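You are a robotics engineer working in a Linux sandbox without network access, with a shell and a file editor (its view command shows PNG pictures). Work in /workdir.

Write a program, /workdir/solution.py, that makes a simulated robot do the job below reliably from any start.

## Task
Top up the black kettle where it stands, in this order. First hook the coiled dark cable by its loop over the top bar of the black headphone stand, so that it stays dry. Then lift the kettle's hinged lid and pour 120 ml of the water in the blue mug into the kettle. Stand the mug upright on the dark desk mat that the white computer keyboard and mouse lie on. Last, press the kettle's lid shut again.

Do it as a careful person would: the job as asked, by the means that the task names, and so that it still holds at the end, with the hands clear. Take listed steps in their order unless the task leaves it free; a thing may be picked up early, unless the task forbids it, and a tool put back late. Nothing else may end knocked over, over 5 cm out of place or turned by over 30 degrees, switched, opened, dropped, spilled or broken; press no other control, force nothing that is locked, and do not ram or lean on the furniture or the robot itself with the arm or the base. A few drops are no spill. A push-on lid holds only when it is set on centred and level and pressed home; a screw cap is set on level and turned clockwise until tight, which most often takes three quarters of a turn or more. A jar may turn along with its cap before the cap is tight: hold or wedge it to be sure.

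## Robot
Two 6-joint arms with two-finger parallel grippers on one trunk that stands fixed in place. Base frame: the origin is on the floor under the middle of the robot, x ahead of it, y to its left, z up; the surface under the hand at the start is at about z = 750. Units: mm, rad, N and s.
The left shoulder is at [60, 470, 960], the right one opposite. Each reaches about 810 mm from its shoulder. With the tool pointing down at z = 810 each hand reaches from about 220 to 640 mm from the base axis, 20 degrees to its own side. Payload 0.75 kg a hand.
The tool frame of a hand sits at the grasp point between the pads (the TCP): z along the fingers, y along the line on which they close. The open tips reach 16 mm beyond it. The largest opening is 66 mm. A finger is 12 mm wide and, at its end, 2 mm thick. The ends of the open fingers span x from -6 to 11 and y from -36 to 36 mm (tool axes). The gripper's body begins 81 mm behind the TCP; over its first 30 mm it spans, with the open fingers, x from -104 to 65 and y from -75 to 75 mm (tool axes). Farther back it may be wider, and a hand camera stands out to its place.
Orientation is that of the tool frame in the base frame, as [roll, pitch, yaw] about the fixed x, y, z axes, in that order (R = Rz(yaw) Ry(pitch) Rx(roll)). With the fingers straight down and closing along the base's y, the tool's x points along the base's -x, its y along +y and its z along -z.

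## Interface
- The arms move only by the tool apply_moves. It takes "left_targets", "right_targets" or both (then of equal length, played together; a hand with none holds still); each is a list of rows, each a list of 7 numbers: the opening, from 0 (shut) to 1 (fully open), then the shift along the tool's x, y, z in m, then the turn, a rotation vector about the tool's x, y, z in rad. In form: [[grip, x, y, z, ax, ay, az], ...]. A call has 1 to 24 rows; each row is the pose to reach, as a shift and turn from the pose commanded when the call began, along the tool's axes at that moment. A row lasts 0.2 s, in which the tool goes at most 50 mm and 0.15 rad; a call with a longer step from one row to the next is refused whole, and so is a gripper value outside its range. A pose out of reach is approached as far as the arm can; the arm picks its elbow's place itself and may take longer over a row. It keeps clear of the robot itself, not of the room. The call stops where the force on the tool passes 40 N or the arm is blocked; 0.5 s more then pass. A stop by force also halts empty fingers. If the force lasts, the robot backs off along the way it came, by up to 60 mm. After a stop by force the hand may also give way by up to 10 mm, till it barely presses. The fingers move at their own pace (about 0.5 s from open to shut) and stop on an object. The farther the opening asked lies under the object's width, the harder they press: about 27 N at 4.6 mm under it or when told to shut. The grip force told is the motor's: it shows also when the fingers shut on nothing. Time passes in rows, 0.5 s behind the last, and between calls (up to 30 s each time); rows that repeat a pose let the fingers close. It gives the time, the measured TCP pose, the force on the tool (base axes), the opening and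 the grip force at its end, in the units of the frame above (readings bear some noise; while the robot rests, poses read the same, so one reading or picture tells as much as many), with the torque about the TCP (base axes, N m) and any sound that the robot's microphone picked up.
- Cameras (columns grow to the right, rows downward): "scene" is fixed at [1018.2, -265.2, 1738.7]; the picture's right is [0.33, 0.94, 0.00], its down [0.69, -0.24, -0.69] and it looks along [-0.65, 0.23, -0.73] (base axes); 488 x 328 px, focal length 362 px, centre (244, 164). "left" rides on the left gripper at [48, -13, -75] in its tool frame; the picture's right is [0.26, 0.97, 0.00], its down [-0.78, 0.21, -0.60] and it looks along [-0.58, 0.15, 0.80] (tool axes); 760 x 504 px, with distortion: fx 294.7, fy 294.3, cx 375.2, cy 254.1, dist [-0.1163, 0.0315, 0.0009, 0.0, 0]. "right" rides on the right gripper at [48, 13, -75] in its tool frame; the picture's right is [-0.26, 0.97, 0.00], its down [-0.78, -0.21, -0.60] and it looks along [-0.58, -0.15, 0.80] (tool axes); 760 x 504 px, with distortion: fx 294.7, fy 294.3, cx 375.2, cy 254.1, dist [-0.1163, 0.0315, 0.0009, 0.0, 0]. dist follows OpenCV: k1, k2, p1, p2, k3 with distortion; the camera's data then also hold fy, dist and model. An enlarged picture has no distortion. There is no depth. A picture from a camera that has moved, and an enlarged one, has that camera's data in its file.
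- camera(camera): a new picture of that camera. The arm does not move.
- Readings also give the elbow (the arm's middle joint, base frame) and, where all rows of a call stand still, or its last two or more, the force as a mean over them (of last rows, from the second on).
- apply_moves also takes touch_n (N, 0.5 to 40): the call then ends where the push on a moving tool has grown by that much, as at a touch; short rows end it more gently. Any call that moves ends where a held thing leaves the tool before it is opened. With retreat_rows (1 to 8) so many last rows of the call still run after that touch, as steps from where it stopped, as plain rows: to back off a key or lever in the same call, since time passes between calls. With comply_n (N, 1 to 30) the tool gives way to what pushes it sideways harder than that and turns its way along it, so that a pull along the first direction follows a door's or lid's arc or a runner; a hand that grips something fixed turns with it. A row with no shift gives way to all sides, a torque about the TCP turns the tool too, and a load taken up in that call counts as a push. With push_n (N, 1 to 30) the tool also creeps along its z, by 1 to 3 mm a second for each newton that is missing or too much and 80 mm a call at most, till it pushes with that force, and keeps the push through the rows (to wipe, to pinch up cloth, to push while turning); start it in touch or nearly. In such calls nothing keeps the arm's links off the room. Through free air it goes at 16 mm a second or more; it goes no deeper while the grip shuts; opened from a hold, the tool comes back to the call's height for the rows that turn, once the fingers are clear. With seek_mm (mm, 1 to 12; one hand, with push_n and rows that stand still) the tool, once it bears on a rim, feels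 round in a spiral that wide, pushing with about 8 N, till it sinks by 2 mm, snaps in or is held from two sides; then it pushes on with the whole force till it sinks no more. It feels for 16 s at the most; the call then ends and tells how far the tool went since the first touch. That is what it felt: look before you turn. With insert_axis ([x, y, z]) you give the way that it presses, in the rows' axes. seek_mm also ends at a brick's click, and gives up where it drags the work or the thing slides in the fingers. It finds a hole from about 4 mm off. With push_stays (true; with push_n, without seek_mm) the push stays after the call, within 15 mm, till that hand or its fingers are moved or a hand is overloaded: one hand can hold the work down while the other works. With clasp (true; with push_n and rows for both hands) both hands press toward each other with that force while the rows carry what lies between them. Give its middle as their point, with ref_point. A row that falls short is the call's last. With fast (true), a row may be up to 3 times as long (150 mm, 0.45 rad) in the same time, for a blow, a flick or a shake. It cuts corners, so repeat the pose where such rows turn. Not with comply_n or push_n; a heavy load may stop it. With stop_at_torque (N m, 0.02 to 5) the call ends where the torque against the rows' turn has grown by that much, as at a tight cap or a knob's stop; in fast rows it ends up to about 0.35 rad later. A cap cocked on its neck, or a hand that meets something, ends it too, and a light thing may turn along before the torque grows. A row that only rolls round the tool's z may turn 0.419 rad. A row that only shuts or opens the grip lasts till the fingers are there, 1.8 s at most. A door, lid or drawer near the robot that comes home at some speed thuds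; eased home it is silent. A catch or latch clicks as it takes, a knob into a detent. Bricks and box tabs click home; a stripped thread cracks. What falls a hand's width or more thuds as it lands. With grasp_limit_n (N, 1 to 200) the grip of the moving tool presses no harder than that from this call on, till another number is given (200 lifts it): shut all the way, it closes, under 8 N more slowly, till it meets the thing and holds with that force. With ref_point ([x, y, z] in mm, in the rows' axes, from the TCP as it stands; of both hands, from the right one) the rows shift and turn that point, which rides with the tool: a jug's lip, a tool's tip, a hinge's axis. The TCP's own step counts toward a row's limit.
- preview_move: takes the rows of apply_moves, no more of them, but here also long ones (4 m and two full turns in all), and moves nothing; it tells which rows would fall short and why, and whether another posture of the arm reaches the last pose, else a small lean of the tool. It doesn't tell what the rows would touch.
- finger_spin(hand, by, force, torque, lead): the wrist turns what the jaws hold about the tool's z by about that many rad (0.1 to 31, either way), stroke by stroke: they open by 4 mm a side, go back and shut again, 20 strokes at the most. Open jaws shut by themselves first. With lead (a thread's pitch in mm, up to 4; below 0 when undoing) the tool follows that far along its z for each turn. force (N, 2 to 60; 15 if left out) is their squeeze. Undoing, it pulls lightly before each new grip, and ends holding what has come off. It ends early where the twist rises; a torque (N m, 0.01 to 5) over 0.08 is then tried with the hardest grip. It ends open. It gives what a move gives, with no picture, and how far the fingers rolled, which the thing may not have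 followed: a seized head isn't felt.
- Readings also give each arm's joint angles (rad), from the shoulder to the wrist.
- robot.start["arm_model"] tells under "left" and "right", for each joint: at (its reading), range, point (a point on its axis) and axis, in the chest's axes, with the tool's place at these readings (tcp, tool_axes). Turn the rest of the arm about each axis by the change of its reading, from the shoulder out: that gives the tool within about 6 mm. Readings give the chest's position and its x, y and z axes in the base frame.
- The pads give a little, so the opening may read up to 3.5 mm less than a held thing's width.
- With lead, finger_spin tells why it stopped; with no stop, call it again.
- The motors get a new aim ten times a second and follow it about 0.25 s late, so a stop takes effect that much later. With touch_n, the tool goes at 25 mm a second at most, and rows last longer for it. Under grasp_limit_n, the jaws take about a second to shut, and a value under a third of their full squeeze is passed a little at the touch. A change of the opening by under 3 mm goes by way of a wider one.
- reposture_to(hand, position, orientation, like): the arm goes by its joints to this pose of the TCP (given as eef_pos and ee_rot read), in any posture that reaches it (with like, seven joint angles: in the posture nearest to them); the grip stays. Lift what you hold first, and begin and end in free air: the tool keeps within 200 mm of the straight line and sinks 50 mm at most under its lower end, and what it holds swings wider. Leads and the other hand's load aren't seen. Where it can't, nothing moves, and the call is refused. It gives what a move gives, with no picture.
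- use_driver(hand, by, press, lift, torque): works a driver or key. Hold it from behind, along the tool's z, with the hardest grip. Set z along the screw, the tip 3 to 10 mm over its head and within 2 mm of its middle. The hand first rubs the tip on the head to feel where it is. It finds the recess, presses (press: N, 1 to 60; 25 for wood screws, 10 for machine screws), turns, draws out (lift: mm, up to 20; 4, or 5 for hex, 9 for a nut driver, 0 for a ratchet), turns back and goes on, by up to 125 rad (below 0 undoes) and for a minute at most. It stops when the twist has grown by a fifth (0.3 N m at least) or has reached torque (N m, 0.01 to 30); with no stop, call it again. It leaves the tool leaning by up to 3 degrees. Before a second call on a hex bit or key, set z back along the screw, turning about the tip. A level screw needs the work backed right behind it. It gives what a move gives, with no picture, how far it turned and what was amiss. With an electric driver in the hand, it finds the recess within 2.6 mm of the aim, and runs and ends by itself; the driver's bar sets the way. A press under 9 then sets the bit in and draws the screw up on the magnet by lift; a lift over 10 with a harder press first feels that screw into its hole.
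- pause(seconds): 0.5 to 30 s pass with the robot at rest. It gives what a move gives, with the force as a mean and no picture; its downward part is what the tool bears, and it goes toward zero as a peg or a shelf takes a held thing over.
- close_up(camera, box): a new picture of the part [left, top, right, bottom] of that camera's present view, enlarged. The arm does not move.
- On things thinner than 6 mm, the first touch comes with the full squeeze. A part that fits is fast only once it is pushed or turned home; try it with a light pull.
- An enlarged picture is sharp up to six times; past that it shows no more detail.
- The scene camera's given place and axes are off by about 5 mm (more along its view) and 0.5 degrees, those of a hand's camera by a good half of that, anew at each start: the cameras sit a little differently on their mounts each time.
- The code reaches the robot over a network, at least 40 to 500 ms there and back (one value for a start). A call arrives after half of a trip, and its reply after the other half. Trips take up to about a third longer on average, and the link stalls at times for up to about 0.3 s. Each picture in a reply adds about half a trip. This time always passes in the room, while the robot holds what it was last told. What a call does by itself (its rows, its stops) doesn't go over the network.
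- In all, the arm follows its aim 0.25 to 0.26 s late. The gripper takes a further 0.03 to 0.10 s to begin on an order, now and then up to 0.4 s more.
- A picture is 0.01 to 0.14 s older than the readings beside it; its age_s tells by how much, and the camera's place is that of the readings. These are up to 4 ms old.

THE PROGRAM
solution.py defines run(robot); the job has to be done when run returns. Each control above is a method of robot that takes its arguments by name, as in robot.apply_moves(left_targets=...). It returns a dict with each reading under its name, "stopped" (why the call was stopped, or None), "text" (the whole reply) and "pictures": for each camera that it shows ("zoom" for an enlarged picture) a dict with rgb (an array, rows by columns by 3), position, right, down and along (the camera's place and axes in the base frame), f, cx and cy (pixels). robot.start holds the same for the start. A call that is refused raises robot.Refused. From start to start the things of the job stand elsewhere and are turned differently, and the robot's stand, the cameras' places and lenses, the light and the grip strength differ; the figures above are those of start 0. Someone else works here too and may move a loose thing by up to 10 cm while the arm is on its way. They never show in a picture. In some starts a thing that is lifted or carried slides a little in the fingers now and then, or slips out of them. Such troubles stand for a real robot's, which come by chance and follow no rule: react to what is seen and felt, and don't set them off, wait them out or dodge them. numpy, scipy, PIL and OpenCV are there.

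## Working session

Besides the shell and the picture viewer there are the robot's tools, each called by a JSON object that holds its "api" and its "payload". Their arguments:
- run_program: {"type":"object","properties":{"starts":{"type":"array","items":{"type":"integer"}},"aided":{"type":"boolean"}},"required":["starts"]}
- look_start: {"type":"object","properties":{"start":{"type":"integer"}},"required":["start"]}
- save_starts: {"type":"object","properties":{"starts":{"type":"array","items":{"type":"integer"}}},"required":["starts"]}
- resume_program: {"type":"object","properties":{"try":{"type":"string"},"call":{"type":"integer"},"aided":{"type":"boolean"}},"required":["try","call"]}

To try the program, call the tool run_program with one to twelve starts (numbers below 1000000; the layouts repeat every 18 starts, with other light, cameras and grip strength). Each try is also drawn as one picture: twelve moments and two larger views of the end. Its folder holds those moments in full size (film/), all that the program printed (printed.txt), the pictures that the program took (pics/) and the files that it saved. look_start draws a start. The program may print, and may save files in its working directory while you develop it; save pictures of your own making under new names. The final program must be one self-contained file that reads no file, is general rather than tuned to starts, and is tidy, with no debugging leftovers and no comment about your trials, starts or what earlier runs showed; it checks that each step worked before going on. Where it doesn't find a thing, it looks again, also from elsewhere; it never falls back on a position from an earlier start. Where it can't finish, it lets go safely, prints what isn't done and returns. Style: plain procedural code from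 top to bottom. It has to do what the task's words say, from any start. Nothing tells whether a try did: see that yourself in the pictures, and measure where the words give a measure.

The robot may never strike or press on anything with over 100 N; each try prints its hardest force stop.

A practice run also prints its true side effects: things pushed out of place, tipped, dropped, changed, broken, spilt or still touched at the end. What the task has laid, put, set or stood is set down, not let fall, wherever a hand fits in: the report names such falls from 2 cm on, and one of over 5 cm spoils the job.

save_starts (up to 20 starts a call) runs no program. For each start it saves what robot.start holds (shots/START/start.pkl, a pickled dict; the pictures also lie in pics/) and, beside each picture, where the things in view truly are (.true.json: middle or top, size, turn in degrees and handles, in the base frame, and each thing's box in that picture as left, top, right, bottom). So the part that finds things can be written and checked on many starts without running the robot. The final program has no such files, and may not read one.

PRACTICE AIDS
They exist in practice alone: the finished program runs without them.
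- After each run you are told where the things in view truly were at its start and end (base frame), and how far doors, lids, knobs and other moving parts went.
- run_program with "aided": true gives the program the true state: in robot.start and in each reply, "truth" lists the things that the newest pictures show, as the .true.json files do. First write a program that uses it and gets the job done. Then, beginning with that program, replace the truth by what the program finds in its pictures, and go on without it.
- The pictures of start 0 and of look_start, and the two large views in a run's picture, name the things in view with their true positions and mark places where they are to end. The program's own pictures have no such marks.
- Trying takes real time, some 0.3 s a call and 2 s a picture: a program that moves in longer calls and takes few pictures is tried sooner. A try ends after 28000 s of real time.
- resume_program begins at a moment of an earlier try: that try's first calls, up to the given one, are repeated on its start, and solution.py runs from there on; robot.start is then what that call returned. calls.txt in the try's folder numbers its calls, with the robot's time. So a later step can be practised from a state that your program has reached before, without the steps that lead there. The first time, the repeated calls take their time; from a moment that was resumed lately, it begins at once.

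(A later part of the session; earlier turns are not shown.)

{"api": "run_program", "payload": {"starts": [300,301,302,303,304,305,306,307,308,309,310,311]}}

```text
start 300: the program ran to its end; ended at 421 s after 161 calls; force stops 0; side effects: none; picture: runs/045_start300/film.png
truly, at the start (base frame, mm): coiled cable middle [255.0, -280.0, 757.0], turned -4.0 degrees; headphone stand top [415.0, -457.0, 1020.0], turned 156.0 degrees; kettle lid middle [309.0, -57.0, 949.0], turned to -0.0 degrees (shut 0.0, open 82.0); mug middle [406.0, 187.0, 797.0], turned -160.0 degrees; kettle middle [329.0, -38.0, 848.0], turned 45.0 degrees; desk mat middle [666.0, 255.0, 751.0], turned -91.0 degrees; kettle switch middle [415.0, -88.0, 772.0], turned to -0.0 degrees (shut 0.0, open 14.0); headphone stand middle [411.0, -465.0, 890.0], turned 156.0 degrees
truly, at the end (base frame, mm): coiled cable middle [411.0, -447.0, 983.0], turned 170.0 degrees; headphone stand top [415.0, -457.0, 1020.0], turned 156.0 degrees; kettle lid middle [312.0, -53.0, 949.0], turned to -0.0 degrees (shut 0.0, open 82.0); mug middle [564.0, 212.0, 800.0], turned -161.0 degrees; kettle middle [330.0, -32.0, 848.0], turned 49.0 degrees; desk mat middle [666.0, 255.0, 751.0], turned -91.0 degrees
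truly, parts that move: kettle lid turns from 0 (shut) to 82 (open) degrees: -0 at the start, -0 to 81.9 on the way, -0 at the end; kettle switch turns from 0 (shut) to 14 (open) degrees: -0 at the start, -0 to -0 on the way, 0 at the end; number pad comma key slides from 0 (shut) to 2 (open) mm: -0 at the start, -0 to -0 on the way, -0 at the end; number pad point key slides from 0 (shut) to 2 (open) mm: -0 at the start, -0 to -0 on the way, -0 at the end; number pad zero key slides from 0 (shut) to 2 (open) mm: -0 at the start, -0 to -0 on the way, -0 at the end; arrow right key slides from 0 (shut) to 2 (open) mm: -0 at the start, -0 to -0 on the way, -0 at the end; number pad ok key slides from 0 (shut) to 2 (open) mm: -0 at the start, -0 to -0 on the way, -0 at the end; number pad three key slides from 0 (shut) to 2 (open) mm: -0 at the start, -0 to -0 on the way, -0 at the end
poured 119 ml
done

start 301: the program ran to its end; ended at 514 s after 203 calls; force stops 0; side effects: none; picture: runs/045_start301/film.png
truly, at the start (base frame, mm): coiled cable middle [304.0, -213.0, 757.0], turned 97.0 degrees; headphone stand top [462.0, -352.0, 1020.0], turned -90.0 degrees; kettle lid middle [355.0, 8.0, 949.0], turned to -0.0 degrees (shut 0.0, open 82.0); mug middle [308.0, 275.0, 797.0], turned 9.0 degrees; kettle middle [382.0, -2.0, 848.0], turned -20.0 degrees; desk mat middle [716.0, 355.0, 751.0], turned -91.0 degrees; kettle switch middle [372.0, -101.0, 772.0], turned to -0.0 degrees (shut 0.0, open 14.0)
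truly, at the end (base frame, mm): coiled cable middle [456.0, -358.0, 977.0], turned -92.0 degrees; headphone stand top [462.0, -352.0, 1020.0], turned -90.0 degrees; kettle lid middle [355.0, 7.0, 949.0], turned to -0.0 degrees (shut 0.0, open 82.0); mug middle [628.0, 243.0, 800.0], turned -83.0 degrees; kettle middle [382.0, -1.0, 848.0], turned -15.0 degrees; desk mat middle [716.0, 355.0, 751.0], turned -91.0 degrees
truly, parts that move: kettle lid turns from 0 (shut) to 82 (open) degrees: -0 at the start, -0 to 76 on the way, -0 at the end; kettle switch turns from 0 (shut) to 14 (open) degrees: -0 at the start, -0 to -0 on the way, 0 at the end; arrow right key slides from 0 (shut) to 2 (open) mm: -0 at the start, -0 to -0 on the way, -0 at the end; number pad zero key slides from 0 (shut) to 2 (open) mm: -0 at the start, -0 to -0 on the way, -0 at the end; arrow down key slides from 0 (shut) to 2 (open) mm: -0 at the start, -0 to -0 on the way, -0 at the end; number pad point key slides from 0 (shut) to 2 (open) mm: -0 at the start, -0 to -0 on the way, -0 at the end; arrow left key slides from 0 (shut) to 2 (open) mm: -0 at the start, -0 to -0 on the way, -0 at the end; number pad comma key slides from 0 (shut) to 2 (open) mm: -0 at the start, -0 to -0 on the way, -0 at the end
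poured 117 ml
done

start 302: the program ran to its end; ended at 417 s after 158 calls; force stops 0; side effects: none; picture: runs/045_start302/film.png
truly, at the start (base frame, mm): coiled cable middle [259.0, -167.0, 757.0], turned -48.0 degrees; headphone stand top [404.0, -349.0, 1020.0], turned -137.0 degrees; kettle lid middle [390.0, 35.0, 949.0], turned to -0.0 degrees (shut 0.0, open 82.0); mug middle [336.0, 344.0, 797.0], turned 31.0 degrees; kettle middle [362.0, 32.0, 848.0], turned -172.0 degrees; desk mat middle [666.0, 355.0, 751.0], turned -91.0 degrees; kettle switch middle [325.0, 124.0, 772.0], turned to -0.0 degrees (shut 0.0, open 14.0)
truly, at the end (base frame, mm): coiled cable middle [395.0, -344.0, 977.0], turned -137.0 degrees; headphone stand top [404.0, -349.0, 1020.0], turned -137.0 degrees; kettle lid middle [390.0, 36.0, 949.0], turned to -0.0 degrees (shut 0.0, open 82.0); mug middle [577.0, 268.0, 800.0], turned 83.0 degrees; kettle middle [362.0, 32.0, 848.0], turned -172.0 degrees; desk mat middle [666.0, 355.0, 751.0], turned -91.0 degrees; headphone stand middle [410.0, -355.0, 890.0], turned -137.0 degrees
truly, parts that move: kettle lid turns from 0 (shut) to 82 (open) degrees: -0 at the start, -0 to 82 on the way, -0 at the end; kettle switch turns from 0 (shut) to 14 (open) degrees: -0 at the start, -0 to -0 on the way, 0 at the end; menu key slides from 0 (shut) to 2 (open) mm: -0 at the start, -0 to -0 on the way, -0 at the end; right ctrl key slides from 0 (shut) to 2 (open) mm: -0 at the start, -0 to -0 on the way, -0 at the end; right alt key slides from 0 (shut) to 2 (open) mm: -0 at the start, -0 to -0 on the way, -0 at the end; arrow left key slides from 0 (shut) to 2 (open) mm: -0 at the start, -0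 to -0 on the way, -0 at the end; arrow down key slides from 0 (shut) to 2 (open) mm: -0 at the start, -0 to -0 on the way, -0 at the end; space key slides from 0 (shut) to 2 (open) mm: -0 at the start, -0 to -0 on the way, -0 at the end
poured 118 ml
done

start 303: the program ran to its end; ended at 391 s after 152 calls; force stops 0; side effects: none; picture: runs/045_start303/film.png
truly, at the start (base frame, mm): coiled cable middle [265.0, -53.0, 757.0], turned -128.0 degrees; headphone stand top [370.0, -277.0, 1020.0], turned 37.0 degrees; kettle lid middle [421.0, 7.0, 949.0], turned to -0.0 degrees (shut 0.0, open 82.0); mug middle [356.0, 237.0, 797.0], turned -107.0 degrees; kettle middle [420.0, -21.0, 848.0], turned -90.0 degrees; desk mat middle [666.0, 355.0, 751.0], turned -91.0 degrees; headphone stand middle [365.0, -270.0, 890.0], turned 37.0 degrees; kettle switch middle [323.0, -45.0, 772.0], turned to -0.0 degrees (shut 0.0, open 14.0)
truly, at the end (base frame, mm): coiled cable middle [379.0, -280.0, 977.0], turned 44.0 degrees; headphone stand top [370.0, -277.0, 1020.0], turned 37.0 degrees; kettle lid middle [423.0, 1.0, 949.0], turned to -0.0 degrees (shut 0.0, open 82.0); mug middle [560.0, 232.0, 800.0], turned 139.0 degrees; kettle middle [423.0, -27.0, 848.0], turned -89.0 degrees; desk mat middle [666.0, 355.0, 751.0], turned -91.0 degrees; headphone stand middle [365.0, -270.0, 890.0], turned 37.0 degrees
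truly, parts that move: kettle lid turns from 0 (shut) to 82 (open) degrees: -0 at the start, -0 to 82 on the way, -0 at the end; kettle switch turns from 0 (shut) to 14 (open) degrees: -0 at the start, -0 to -0 on the way, 0 at the end; menu key slides from 0 (shut) to 2 (open) mm: -0 at the start, -0 to -0 on the way, -0 at the end; right ctrl key slides from 0 (shut) to 2 (open) mm: -0 at the start, -0 to -0 on the way, -0 at the end; right alt key slides from 0 (shut) to 2 (open) mm: -0 at the start, -0 to -0 on the way, -0 at the end; arrow left key slides from 0 (shut) to 2 (open) mm: -0 at the start, -0 to -0 on the way, -0 at the end; arrow down key slides from 0 (shut) to 2 (open) mm: -0 at the start, -0 to -0 on the way, -0 at the end; space key slides from 0 (shut) to 2 (open) mm: -0 at the start, -0 to -0 on the way, -0 at the end
poured 120 ml
done

start 304: the program ran to its end; ended at 392 s after 170 calls; force stops 0; side effects: none; picture: runs/045_start304/film.png
truly, at the start (base frame, mm): coiled cable middle [241.0, -180.0, 757.0], turned -76.0 degrees; headphone stand top [423.0, -252.0, 1021.0], turned -90.0 degrees; kettle lid middle [362.0, 71.0, 949.0], turned to -0.0 degrees (shut 0.0, open 82.0); mug middle [385.0, 340.0, 797.0], turned -28.0 degrees; kettle middle [334.0, 65.0, 848.0], turned -167.0 degrees; desk mat middle [666.0, 355.0, 751.0], turned -91.0 degrees; kettle switch middle [289.0, 153.0, 772.0], turned to -0.0 degrees (shut 0.0, open 14.0); headphone stand middle [435.0, -251.0, 891.0], turned -90.0 degrees
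truly, at the end (base frame, mm): coiled cable middle [430.0, -254.0, 978.0], turned -91.0 degrees; headphone stand top [423.0, -252.0, 1021.0], turned -90.0 degrees; kettle lid middle [362.0, 71.0, 949.0], turned to -0.0 degrees (shut 0.0, open 82.0); mug middle [565.0, 235.0, 800.0], turned 142.0 degrees; kettle middle [334.0, 65.0, 848.0], turned -166.0 degrees; desk mat middle [666.0, 355.0, 751.0], turned -91.0 degrees
truly, parts that move: kettle lid turns from 0 (shut) to 82 (open) degrees: -0 at the start, -0 to 81.8 on the way, -0 at the end; kettle switch turns from 0 (shut) to 14 (open) degrees: -0 at the start, -0 to -0 on the way, 0 at the end; menu key slides from 0 (shut) to 2 (open) mm: -0 at the start, -0 to -0 on the way, -0 at the end; right ctrl key slides from 0 (shut) to 2 (open) mm: -0 at the start, -0 to -0 on the way, -0 at the end; right alt key slides from 0 (shut) to 2 (open) mm: -0 at the start, -0 to -0 on the way, -0 at the end; arrow left key slides from 0 (shut) to 2 (open) mm: -0 at the start, -0 to -0 on the way, -0 at the end; space key slides from 0 (shut) to 2 (open) mm: -0 at the start, -0 to -0 on the way, -0 at the end; number pad comma key slides from 0 (shut) to 2 (open) mm: -0 at the start, -0 to -0 on the way, -0 at the end
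poured 116 ml
done

start 305: the program ran to its end; ended at 561 s after 187 calls; force stops 0; side effects: none; picture: runs/045_start305/film.png
truly, at the start (base frame, mm): coiled cable middle [302.0, -253.0, 757.0], turned 167.0 degrees; headphone stand top [428.0, -384.0, 1020.0], turned 170.0 degrees; kettle lid middle [353.0, -51.0, 949.0], turned to -0.0 degrees (shut 0.0, open 82.0); mug middle [375.0, 329.0, 797.0], turned 71.0 degrees; kettle middle [345.0, -24.0, 848.0], turned 106.0 degrees; desk mat middle [666.0, 305.0, 751.0], turned -91.0 degrees; headphone stand middle [426.0, -393.0, 890.0], turned 170.0 degrees; kettle switch middle [432.0, 26.0, 772.0], turned to -0.0 degrees (shut 0.0, open 14.0)
truly, at the end (base frame, mm): coiled cable middle [436.0, -374.0, 979.0], turned -34.0 degrees; headphone stand top [428.0, -384.0, 1020.0], turned 170.0 degrees; kettle lid middle [352.0, -51.0, 949.0], turned to -0.0 degrees (shut 0.0, open 82.0); mug middle [569.0, -50.0, 800.0], turned 51.0 degrees; kettle middle [345.0, -24.0, 848.0], turned 106.0 degrees; desk mat middle [666.0, 305.0, 751.0], turned -91.0 degrees; headphone stand middle [426.0, -393.0, 890.0], turned 170.0 degrees
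truly, parts that move: kettle lid turns from 0 (shut) to 82 (open) degrees: -0 at the start, -0 to 82 on the way, -0 at the end; kettle switch turns from 0 (shut) to 14 (open) degrees: -0 at the start, -0 to -0 on the way, 0 at the end; right alt key slides from 0 (shut) to 2 (open) mm: -0 at the start, -0 to -0 on the way, -0 at the end; menu key slides from 0 (shut) to 2 (open) mm: -0 at the start, -0 to -0 on the way, -0 at the end; space key slides from 0 (shut) to 2 (open) mm: -0 at the start, -0 to -0 on the way, -0 at the end; right ctrl key slides from 0 (shut) to 2 (open) mm: -0 at the start, -0 to -0 on the way, -0 at the end; arrow left key slides from 0 (shut) to 2 (open) mm: -0 at the start, -0 to -0 on the way, -0 at the end; arrow down key slides from 0 (shut) to 2 (open) mm: -0 at the start, -0 to -0 on the way, -0 at the end
poured 119 ml
done

start 306: the program ran to its end; ended at 592 s after 210 calls; force stops 0; side effects: none; picture: runs/045_start306/film.png
truly, at the start (base frame, mm): coiled cable middle [379.0, -242.0, 757.0], turned -179.0 degrees; headphone stand top [398.0, -406.0, 1020.0], turned -55.0 degrees; kettle lid middle [433.0, -68.0, 949.0], turned to -0.0 degrees (shut 0.0, open 82.0); mug middle [370.0, 230.0, 797.0], turned -116.0 degrees; kettle middle [426.0, -41.0, 848.0], turned 105.0 degrees; desk mat middle [716.0, 305.0, 751.0], turned -91.0 degrees; headphone stand middle [405.0, -401.0, 890.0], turned -55.0 degrees
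truly, at the end (base frame, mm): coiled cable middle [385.0, -404.0, 981.0], turned 123.0 degrees; headphone stand top [398.0, -406.0, 1020.0], turned -55.0 degrees; kettle lid middle [432.0, -68.0, 949.0], turned to -0.0 degrees (shut 0.0, open 82.0); mug middle [613.0, 284.0, 800.0], turned -135.0 degrees; kettle middle [426.0, -40.0, 848.0], turned 104.0 degrees; desk mat middle [716.0, 305.0, 751.0], turned -91.0 degrees; headphone stand middle [405.0, -401.0, 890.0], turned -55.0 degrees
truly, parts that move: kettle lid turns from 0 (shut) to 82 (open) degrees: -0 at the start, -0 to 82 on the way, -0 at the end; kettle switch turns from 0 (shut) to 14 (open) degrees: -0 at the start, -0 to -0 on the way, 0 at the end; number pad comma key slides from 0 (shut) to 2 (open) mm: -0 at the start, -0 to -0 on the way, -0 at the end; number pad point key slides from 0 (shut) to 2 (open) mm: -0 at the start, -0 to -0 on the way, -0 at the end; mouse button slides from 0 (shut) to 1 (open) mm: -0 at the start, -0 to -0 on the way, -0 at the end; arrow down key slides from 0 (shut) to 2 (open) mm: -0 at the start, -0 to -0 on the way, -0 at the end; arrow right key slides from 0 (shut) to 2 (open) mm: -0 at the start, -0 to -0 on the way, -0 at the end; arrow left key slides from 0 (shut) to 2 (open) mm: -0 at the start, -0 to -0 on the way, -0 at the end
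poured 122 ml
done

start 307: the program ran to its end; ended at 456 s after 165 calls; force stops 0; side effects: none; picture: runs/045_start307/film.png
truly, at the start (base frame, mm): coiled cable middle [267.0, -280.0, 757.0], turned -126.0 degrees; headphone stand top [432.0, -458.0, 1020.0], turned -176.0 degrees; kettle lid middle [421.0, -94.0, 949.0], turned to -0.0 degrees (shut 0.0, open 82.0); mug middle [399.0, 215.0, 797.0], turned 38.0 degrees; kettle middle [420.0, -122.0, 848.0], turned -90.0 degrees; desk mat middle [666.0, 255.0, 751.0], turned -91.0 degrees; kettle switch middle [323.0, -146.0, 772.0], turned to -0.0 degrees (shut 0.0, open 14.0); headphone stand middle [433.0, -467.0, 890.0], turned -176.0 degrees
truly, at the end (base frame, mm): coiled cable middle [433.0, -435.0, 976.0], turned -4.0 degrees; headphone stand top [432.0, -458.0, 1020.0], turned -176.0 degrees; kettle lid middle [420.0, -94.0, 949.0], turned to -0.0 degrees (shut 0.0, open 82.0); mug middle [578.0, 291.0, 800.0], turned 105.0 degrees; kettle middle [420.0, -122.0, 848.0], turned -90.0 degrees; desk mat middle [666.0, 255.0, 751.0], turned -91.0 degrees; kettle switch middle [323.0, -146.0, 772.0], turned to 0.0 degrees (shut 0.0, open 14.0)
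truly, parts that move: kettle lid turns from 0 (shut) to 82 (open) degrees: -0 at the start, -0 to 81.8 on the way, -0 at the end; kettle switch turns from 0 (shut) to 14 (open) degrees: -0 at the start, -0 to -0 on the way, 0 at the end; space key slides from 0 (shut) to 2 (open) mm: -0 at the start, -0 to -0 on the way, -0 at the end; right alt key slides from 0 (shut) to 2 (open) mm: -0 at the start, -0 to -0 on the way, -0 at the end; number pad comma key slides from 0 (shut) to 2 (open) mm: -0 at the start, -0 to -0 on the way, -0 at the end; mouse wheel turns from 0 (shut) to 360 (open) degrees: 0 at the start, 0 to 0 on the way, 0 at the end; mouse button slides from 0 (shut) to 1 (open) mm: -0 at the start, -0 to -0 on the way, -0 at the end; number pad point key slides from 0 (shut) to 2 (open) mm: -0 at the start, -0 to -0 on the way, -0 at the end
poured 121 ml
done

start 308: the program ran to its end; ended at 399 s after 164 calls; force stops 0; side effects: none; picture: runs/045_start308/film.png
truly, at the start (base frame, mm): coiled cable middle [328.0, -363.0, 757.0], turned 87.0 degrees; headphone stand top [476.0, -439.0, 1020.0], turned -171.0 degrees; kettle lid middle [367.0, -39.0, 949.0], turned to -0.0 degrees (shut 0.0, open 82.0); mug middle [364.0, 172.0, 797.0], turned 88.0 degrees; kettle middle [379.0, -64.0, 848.0], turned -64.0 degrees; desk mat middle [716.0, 255.0, 751.0], turned -91.0 degrees; kettle switch middle [303.0, -129.0, 772.0], turned to -0.0 degrees (shut 0.0, open 14.0)
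truly, at the end (base frame, mm): coiled cable middle [483.0, -436.0, 983.0], turned -7.0 degrees; headphone stand top [476.0, -439.0, 1020.0], turned -171.0 degrees; kettle lid middle [368.0, -41.0, 949.0], turned to -0.0 degrees (shut 0.0, open 82.0); mug middle [644.0, 306.0, 800.0], turned 25.0 degrees; kettle middle [379.0, -66.0, 848.0], turned -65.0 degrees; desk mat middle [716.0, 255.0, 751.0], turned -91.0 degrees; kettle switch middle [301.0, -129.0, 772.0], turned to 0.0 degrees (shut 0.0, open 14.0)
truly, parts that move: kettle lid turns from 0 (shut) to 82 (open) degrees: -0 at the start, -0 to 81.7 on the way, -0 at the end; kettle switch turns from 0 (shut) to 14 (open) degrees: -0 at the start, -0 to -0 on the way, 0 at the end; arrow down key slides from 0 (shut) to 2 (open) mm: -0 at the start, -0 to -0 on the way, -0 at the end; arrow left key slides from 0 (shut) to 2 (open) mm: -0 at the start, -0 to -0 on the way, -0 at the end; arrow right key slides from 0 (shut) to 2 (open) mm: -0 at the start, -0 to -0 on the way, -0 at the end; right ctrl key slides from 0 (shut) to 2 (open) mm: -0 at the start, -0 to -0 on the way, -0 at the end; number pad zero key slides from 0 (shut) to 2 (open) mm: -0 at the start, -0 to -0 on the way, -0 at the end; menu key slides from 0 (shut) to 2 (open) mm: -0 at the start, -0 to -0 on the way, -0 at the end
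poured 122 ml
done

start 309: the program ran to its end; ended at 416 s after 157 calls; force stops 0; side effects: none; picture: runs/045_start309/film.png
truly, at the start (base frame, mm): coiled cable middle [381.0, -229.0, 757.0], turned 4.0 degrees; headphone stand top [468.0, -373.0, 1020.0], turned -177.0 degrees; kettle lid middle [384.0, -22.0, 949.0], turned to -0.0 degrees (shut 0.0, open 82.0); mug middle [439.0, 202.0, 797.0], turned 62.0 degrees; kettle middle [412.0, -23.0, 848.0], turned -2.0 degrees; desk mat middle [716.0, 305.0, 751.0], turned -91.0 degrees; kettle switch middle [433.0, -120.0, 772.0], turned to -0.0 degrees (shut 0.0, open 14.0); headphone stand middle [468.0, -382.0, 890.0], turned -177.0 degrees
truly, at the end (base frame, mm): coiled cable middle [471.0, -366.0, 977.0], turned 16.0 degrees; headphone stand top [468.0, -373.0, 1020.0], turned -177.0 degrees; kettle lid middle [381.0, -23.0, 949.0], turned to -0.0 degrees (shut 0.0, open 82.0); mug middle [609.0, 273.0, 800.0], turned 158.0 degrees; kettle middle [409.0, -24.0, 848.0], turned 1.0 degrees; desk mat middle [716.0, 305.0, 751.0], turned -91.0 degrees
truly, parts that move: kettle lid turns from 0 (shut) to 82 (open) degrees: -0 at the start, -0 to 82 on the way, -0 at the end; kettle switch turns from 0 (shut) to 14 (open) degrees: -0 at the start, -0 to -0 on the way, 0 at the end; number pad comma key slides from 0 (shut) to 2 (open) mm: -0 at the start, -0 to -0 on the way, -0 at the end; number pad point key slides from 0 (shut) to 2 (open) mm: -0 at the start, -0 to -0 on the way, -0 at the end; mouse wheel turns from 0 (shut) to 360 (open) degrees: 0 at the start, 0 to 0 on the way, 0 at the end; number pad ok key slides from 0 (shut) to 2 (open) mm: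 -0 at the start, -0 to -0 on the way, -0 at the end; mouse button slides from 0 (shut) to 1 (open) mm: -0 at the start, -0 to -0 on the way, -0 at the end; number pad zero key slides from 0 (shut) to 2 (open) mm: -0 at the start, -0 to -0 on the way, -0 at the end
poured 121 ml
done

start 310: the program ran to its end; ended at 425 s after 163 calls; force stops 0; side effects: none; picture: runs/045_start310/film.png
truly, at the start (base frame, mm): coiled cable middle [263.0, -118.0, 757.0], turned -167.0 degrees; headphone stand top [314.0, -391.0, 1020.0], turned -152.0 degrees; kettle lid middle [421.0, -43.0, 949.0], turned to -0.0 degrees (shut 0.0, open 82.0); mug middle [332.0, 288.0, 797.0], turned -88.0 degrees; kettle middle [420.0, -71.0, 848.0], turned -90.0 degrees; desk mat middle [666.0, 305.0, 751.0], turned -91.0 degrees; kettle switch middle [323.0, -95.0, 772.0], turned to -0.0 degrees (shut 0.0, open 14.0); headphone stand middle [318.0, -399.0, 890.0], turned -152.0 degrees
truly, at the end (base frame, mm): coiled cable middle [310.0, -388.0, 977.0], turned -139.0 degrees; headphone stand top [314.0, -390.0, 1020.0], turned -152.0 degrees; kettle lid middle [420.0, -44.0, 949.0], turned to -0.0 degrees (shut 0.0, open 82.0); mug middle [571.0, 281.0, 800.0], turned 105.0 degrees; kettle middle [418.0, -72.0, 848.0], turned -91.0 degrees; desk mat middle [666.0, 305.0, 751.0], turned -91.0 degrees; headphone stand middle [318.0, -398.0, 890.0], turned -152.0 degrees
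truly, parts that move: kettle lid turns from 0 (shut) to 82 (open) degrees: -0 at the start, -0 to 81.8 on the way, -0 at the end; kettle switch turns from 0 (shut) to 14 (open) degrees: -0 at the start, -0 to -0 on the way, 0 at the end; right alt key slides from 0 (shut) to 2 (open) mm: -0 at the start, -0 to -0 on the way, -0 at the end; menu key slides from 0 (shut) to 2 (open) mm: -0 at the start, -0 to -0 on the way, -0 at the end; space key slides from 0 (shut) to 2 (open) mm: -0 at the start, -0 to -0 on the way, -0 at the end; right ctrl key slides from 0 (shut) to 2 (open) mm: -0 at the start, -0 to -0 on the way, -0 at the end; number pad comma key slides from 0 (shut) to 2 (open) mm: -0 at the start, -0 to -0 on the way, -0 at the end; number pad point key slides from 0 (shut) to 2 (open) mm: -0 at the start, -0 to -0 on the way, -0 at the end
poured 121 ml
done

start 311: the program ran to its end; ended at 395 s after 152 calls; force stops 0; side effects: none; picture: runs/045_start311/film.png
truly, at the start (base frame, mm): coiled cable middle [287.0, -229.0, 757.0], turned -72.0 degrees; headphone stand top [452.0, -302.0, 1020.0], turned 178.0 degrees; kettle lid middle [412.0, 6.0, 949.0], turned to -0.0 degrees (shut 0.0, open 82.0); mug middle [374.0, 180.0, 797.0], turned -38.0 degrees; kettle middle [384.0, 8.0, 848.0], turned 177.0 degrees; desk mat middle [716.0, 355.0, 751.0], turned -91.0 degrees; kettle switch middle [364.0, 105.0, 772.0], turned to -0.0 degrees (shut 0.0, open 14.0); headphone stand middle [452.0, -311.0, 890.0], turned 178.0 degrees
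truly, at the end (base frame, mm): coiled cable middle [456.0, -295.0, 977.0], turned 8.0 degrees; headphone stand top [452.0, -302.0, 1020.0], turned 178.0 degrees; kettle lid middle [412.0, 6.0, 949.0], turned to -0.0 degrees (shut 0.0, open 82.0); mug middle [633.0, 302.0, 800.0], turned 64.0 degrees; kettle middle [384.0, 8.0, 848.0], turned 177.0 degrees; desk mat middle [716.0, 355.0, 751.0], turned -91.0 degrees
truly, parts that move: kettle lid turns from 0 (shut) to 82 (open) degrees: -0 at the start, -0 to 81.8 on the way, -0 at the end; kettle switch turns from 0 (shut) to 14 (open) degrees: -0 at the start, -0 to -0 on the way, 0 at the end; number pad point key slides from 0 (shut) to 2 (open) mm: -0 at the start, -0 to -0 on the way, -0 at the end; number pad ok key slides from 0 (shut) to 2 (open) mm: -0 at the start, -0 to -0 on the way, -0 at the end; mouse button slides from 0 (shut) to 1 (open) mm: -0 at the start, -0 to -0 on the way, -0 at the end; number pad zero key slides from 0 (shut) to 2 (open) mm: -0 at the start, -0 to -0 on the way, -0 at the end; number pad comma key slides from 0 (shut) to 2 (open) mm: -0 at the start, -0 to -0 on the way, -0 at the end; arrow right key slides from 0 (shut) to 2 (open) mm: -0 at the start, -0 to -0 on the way, -0 at the end
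poured 118 ml
done
```

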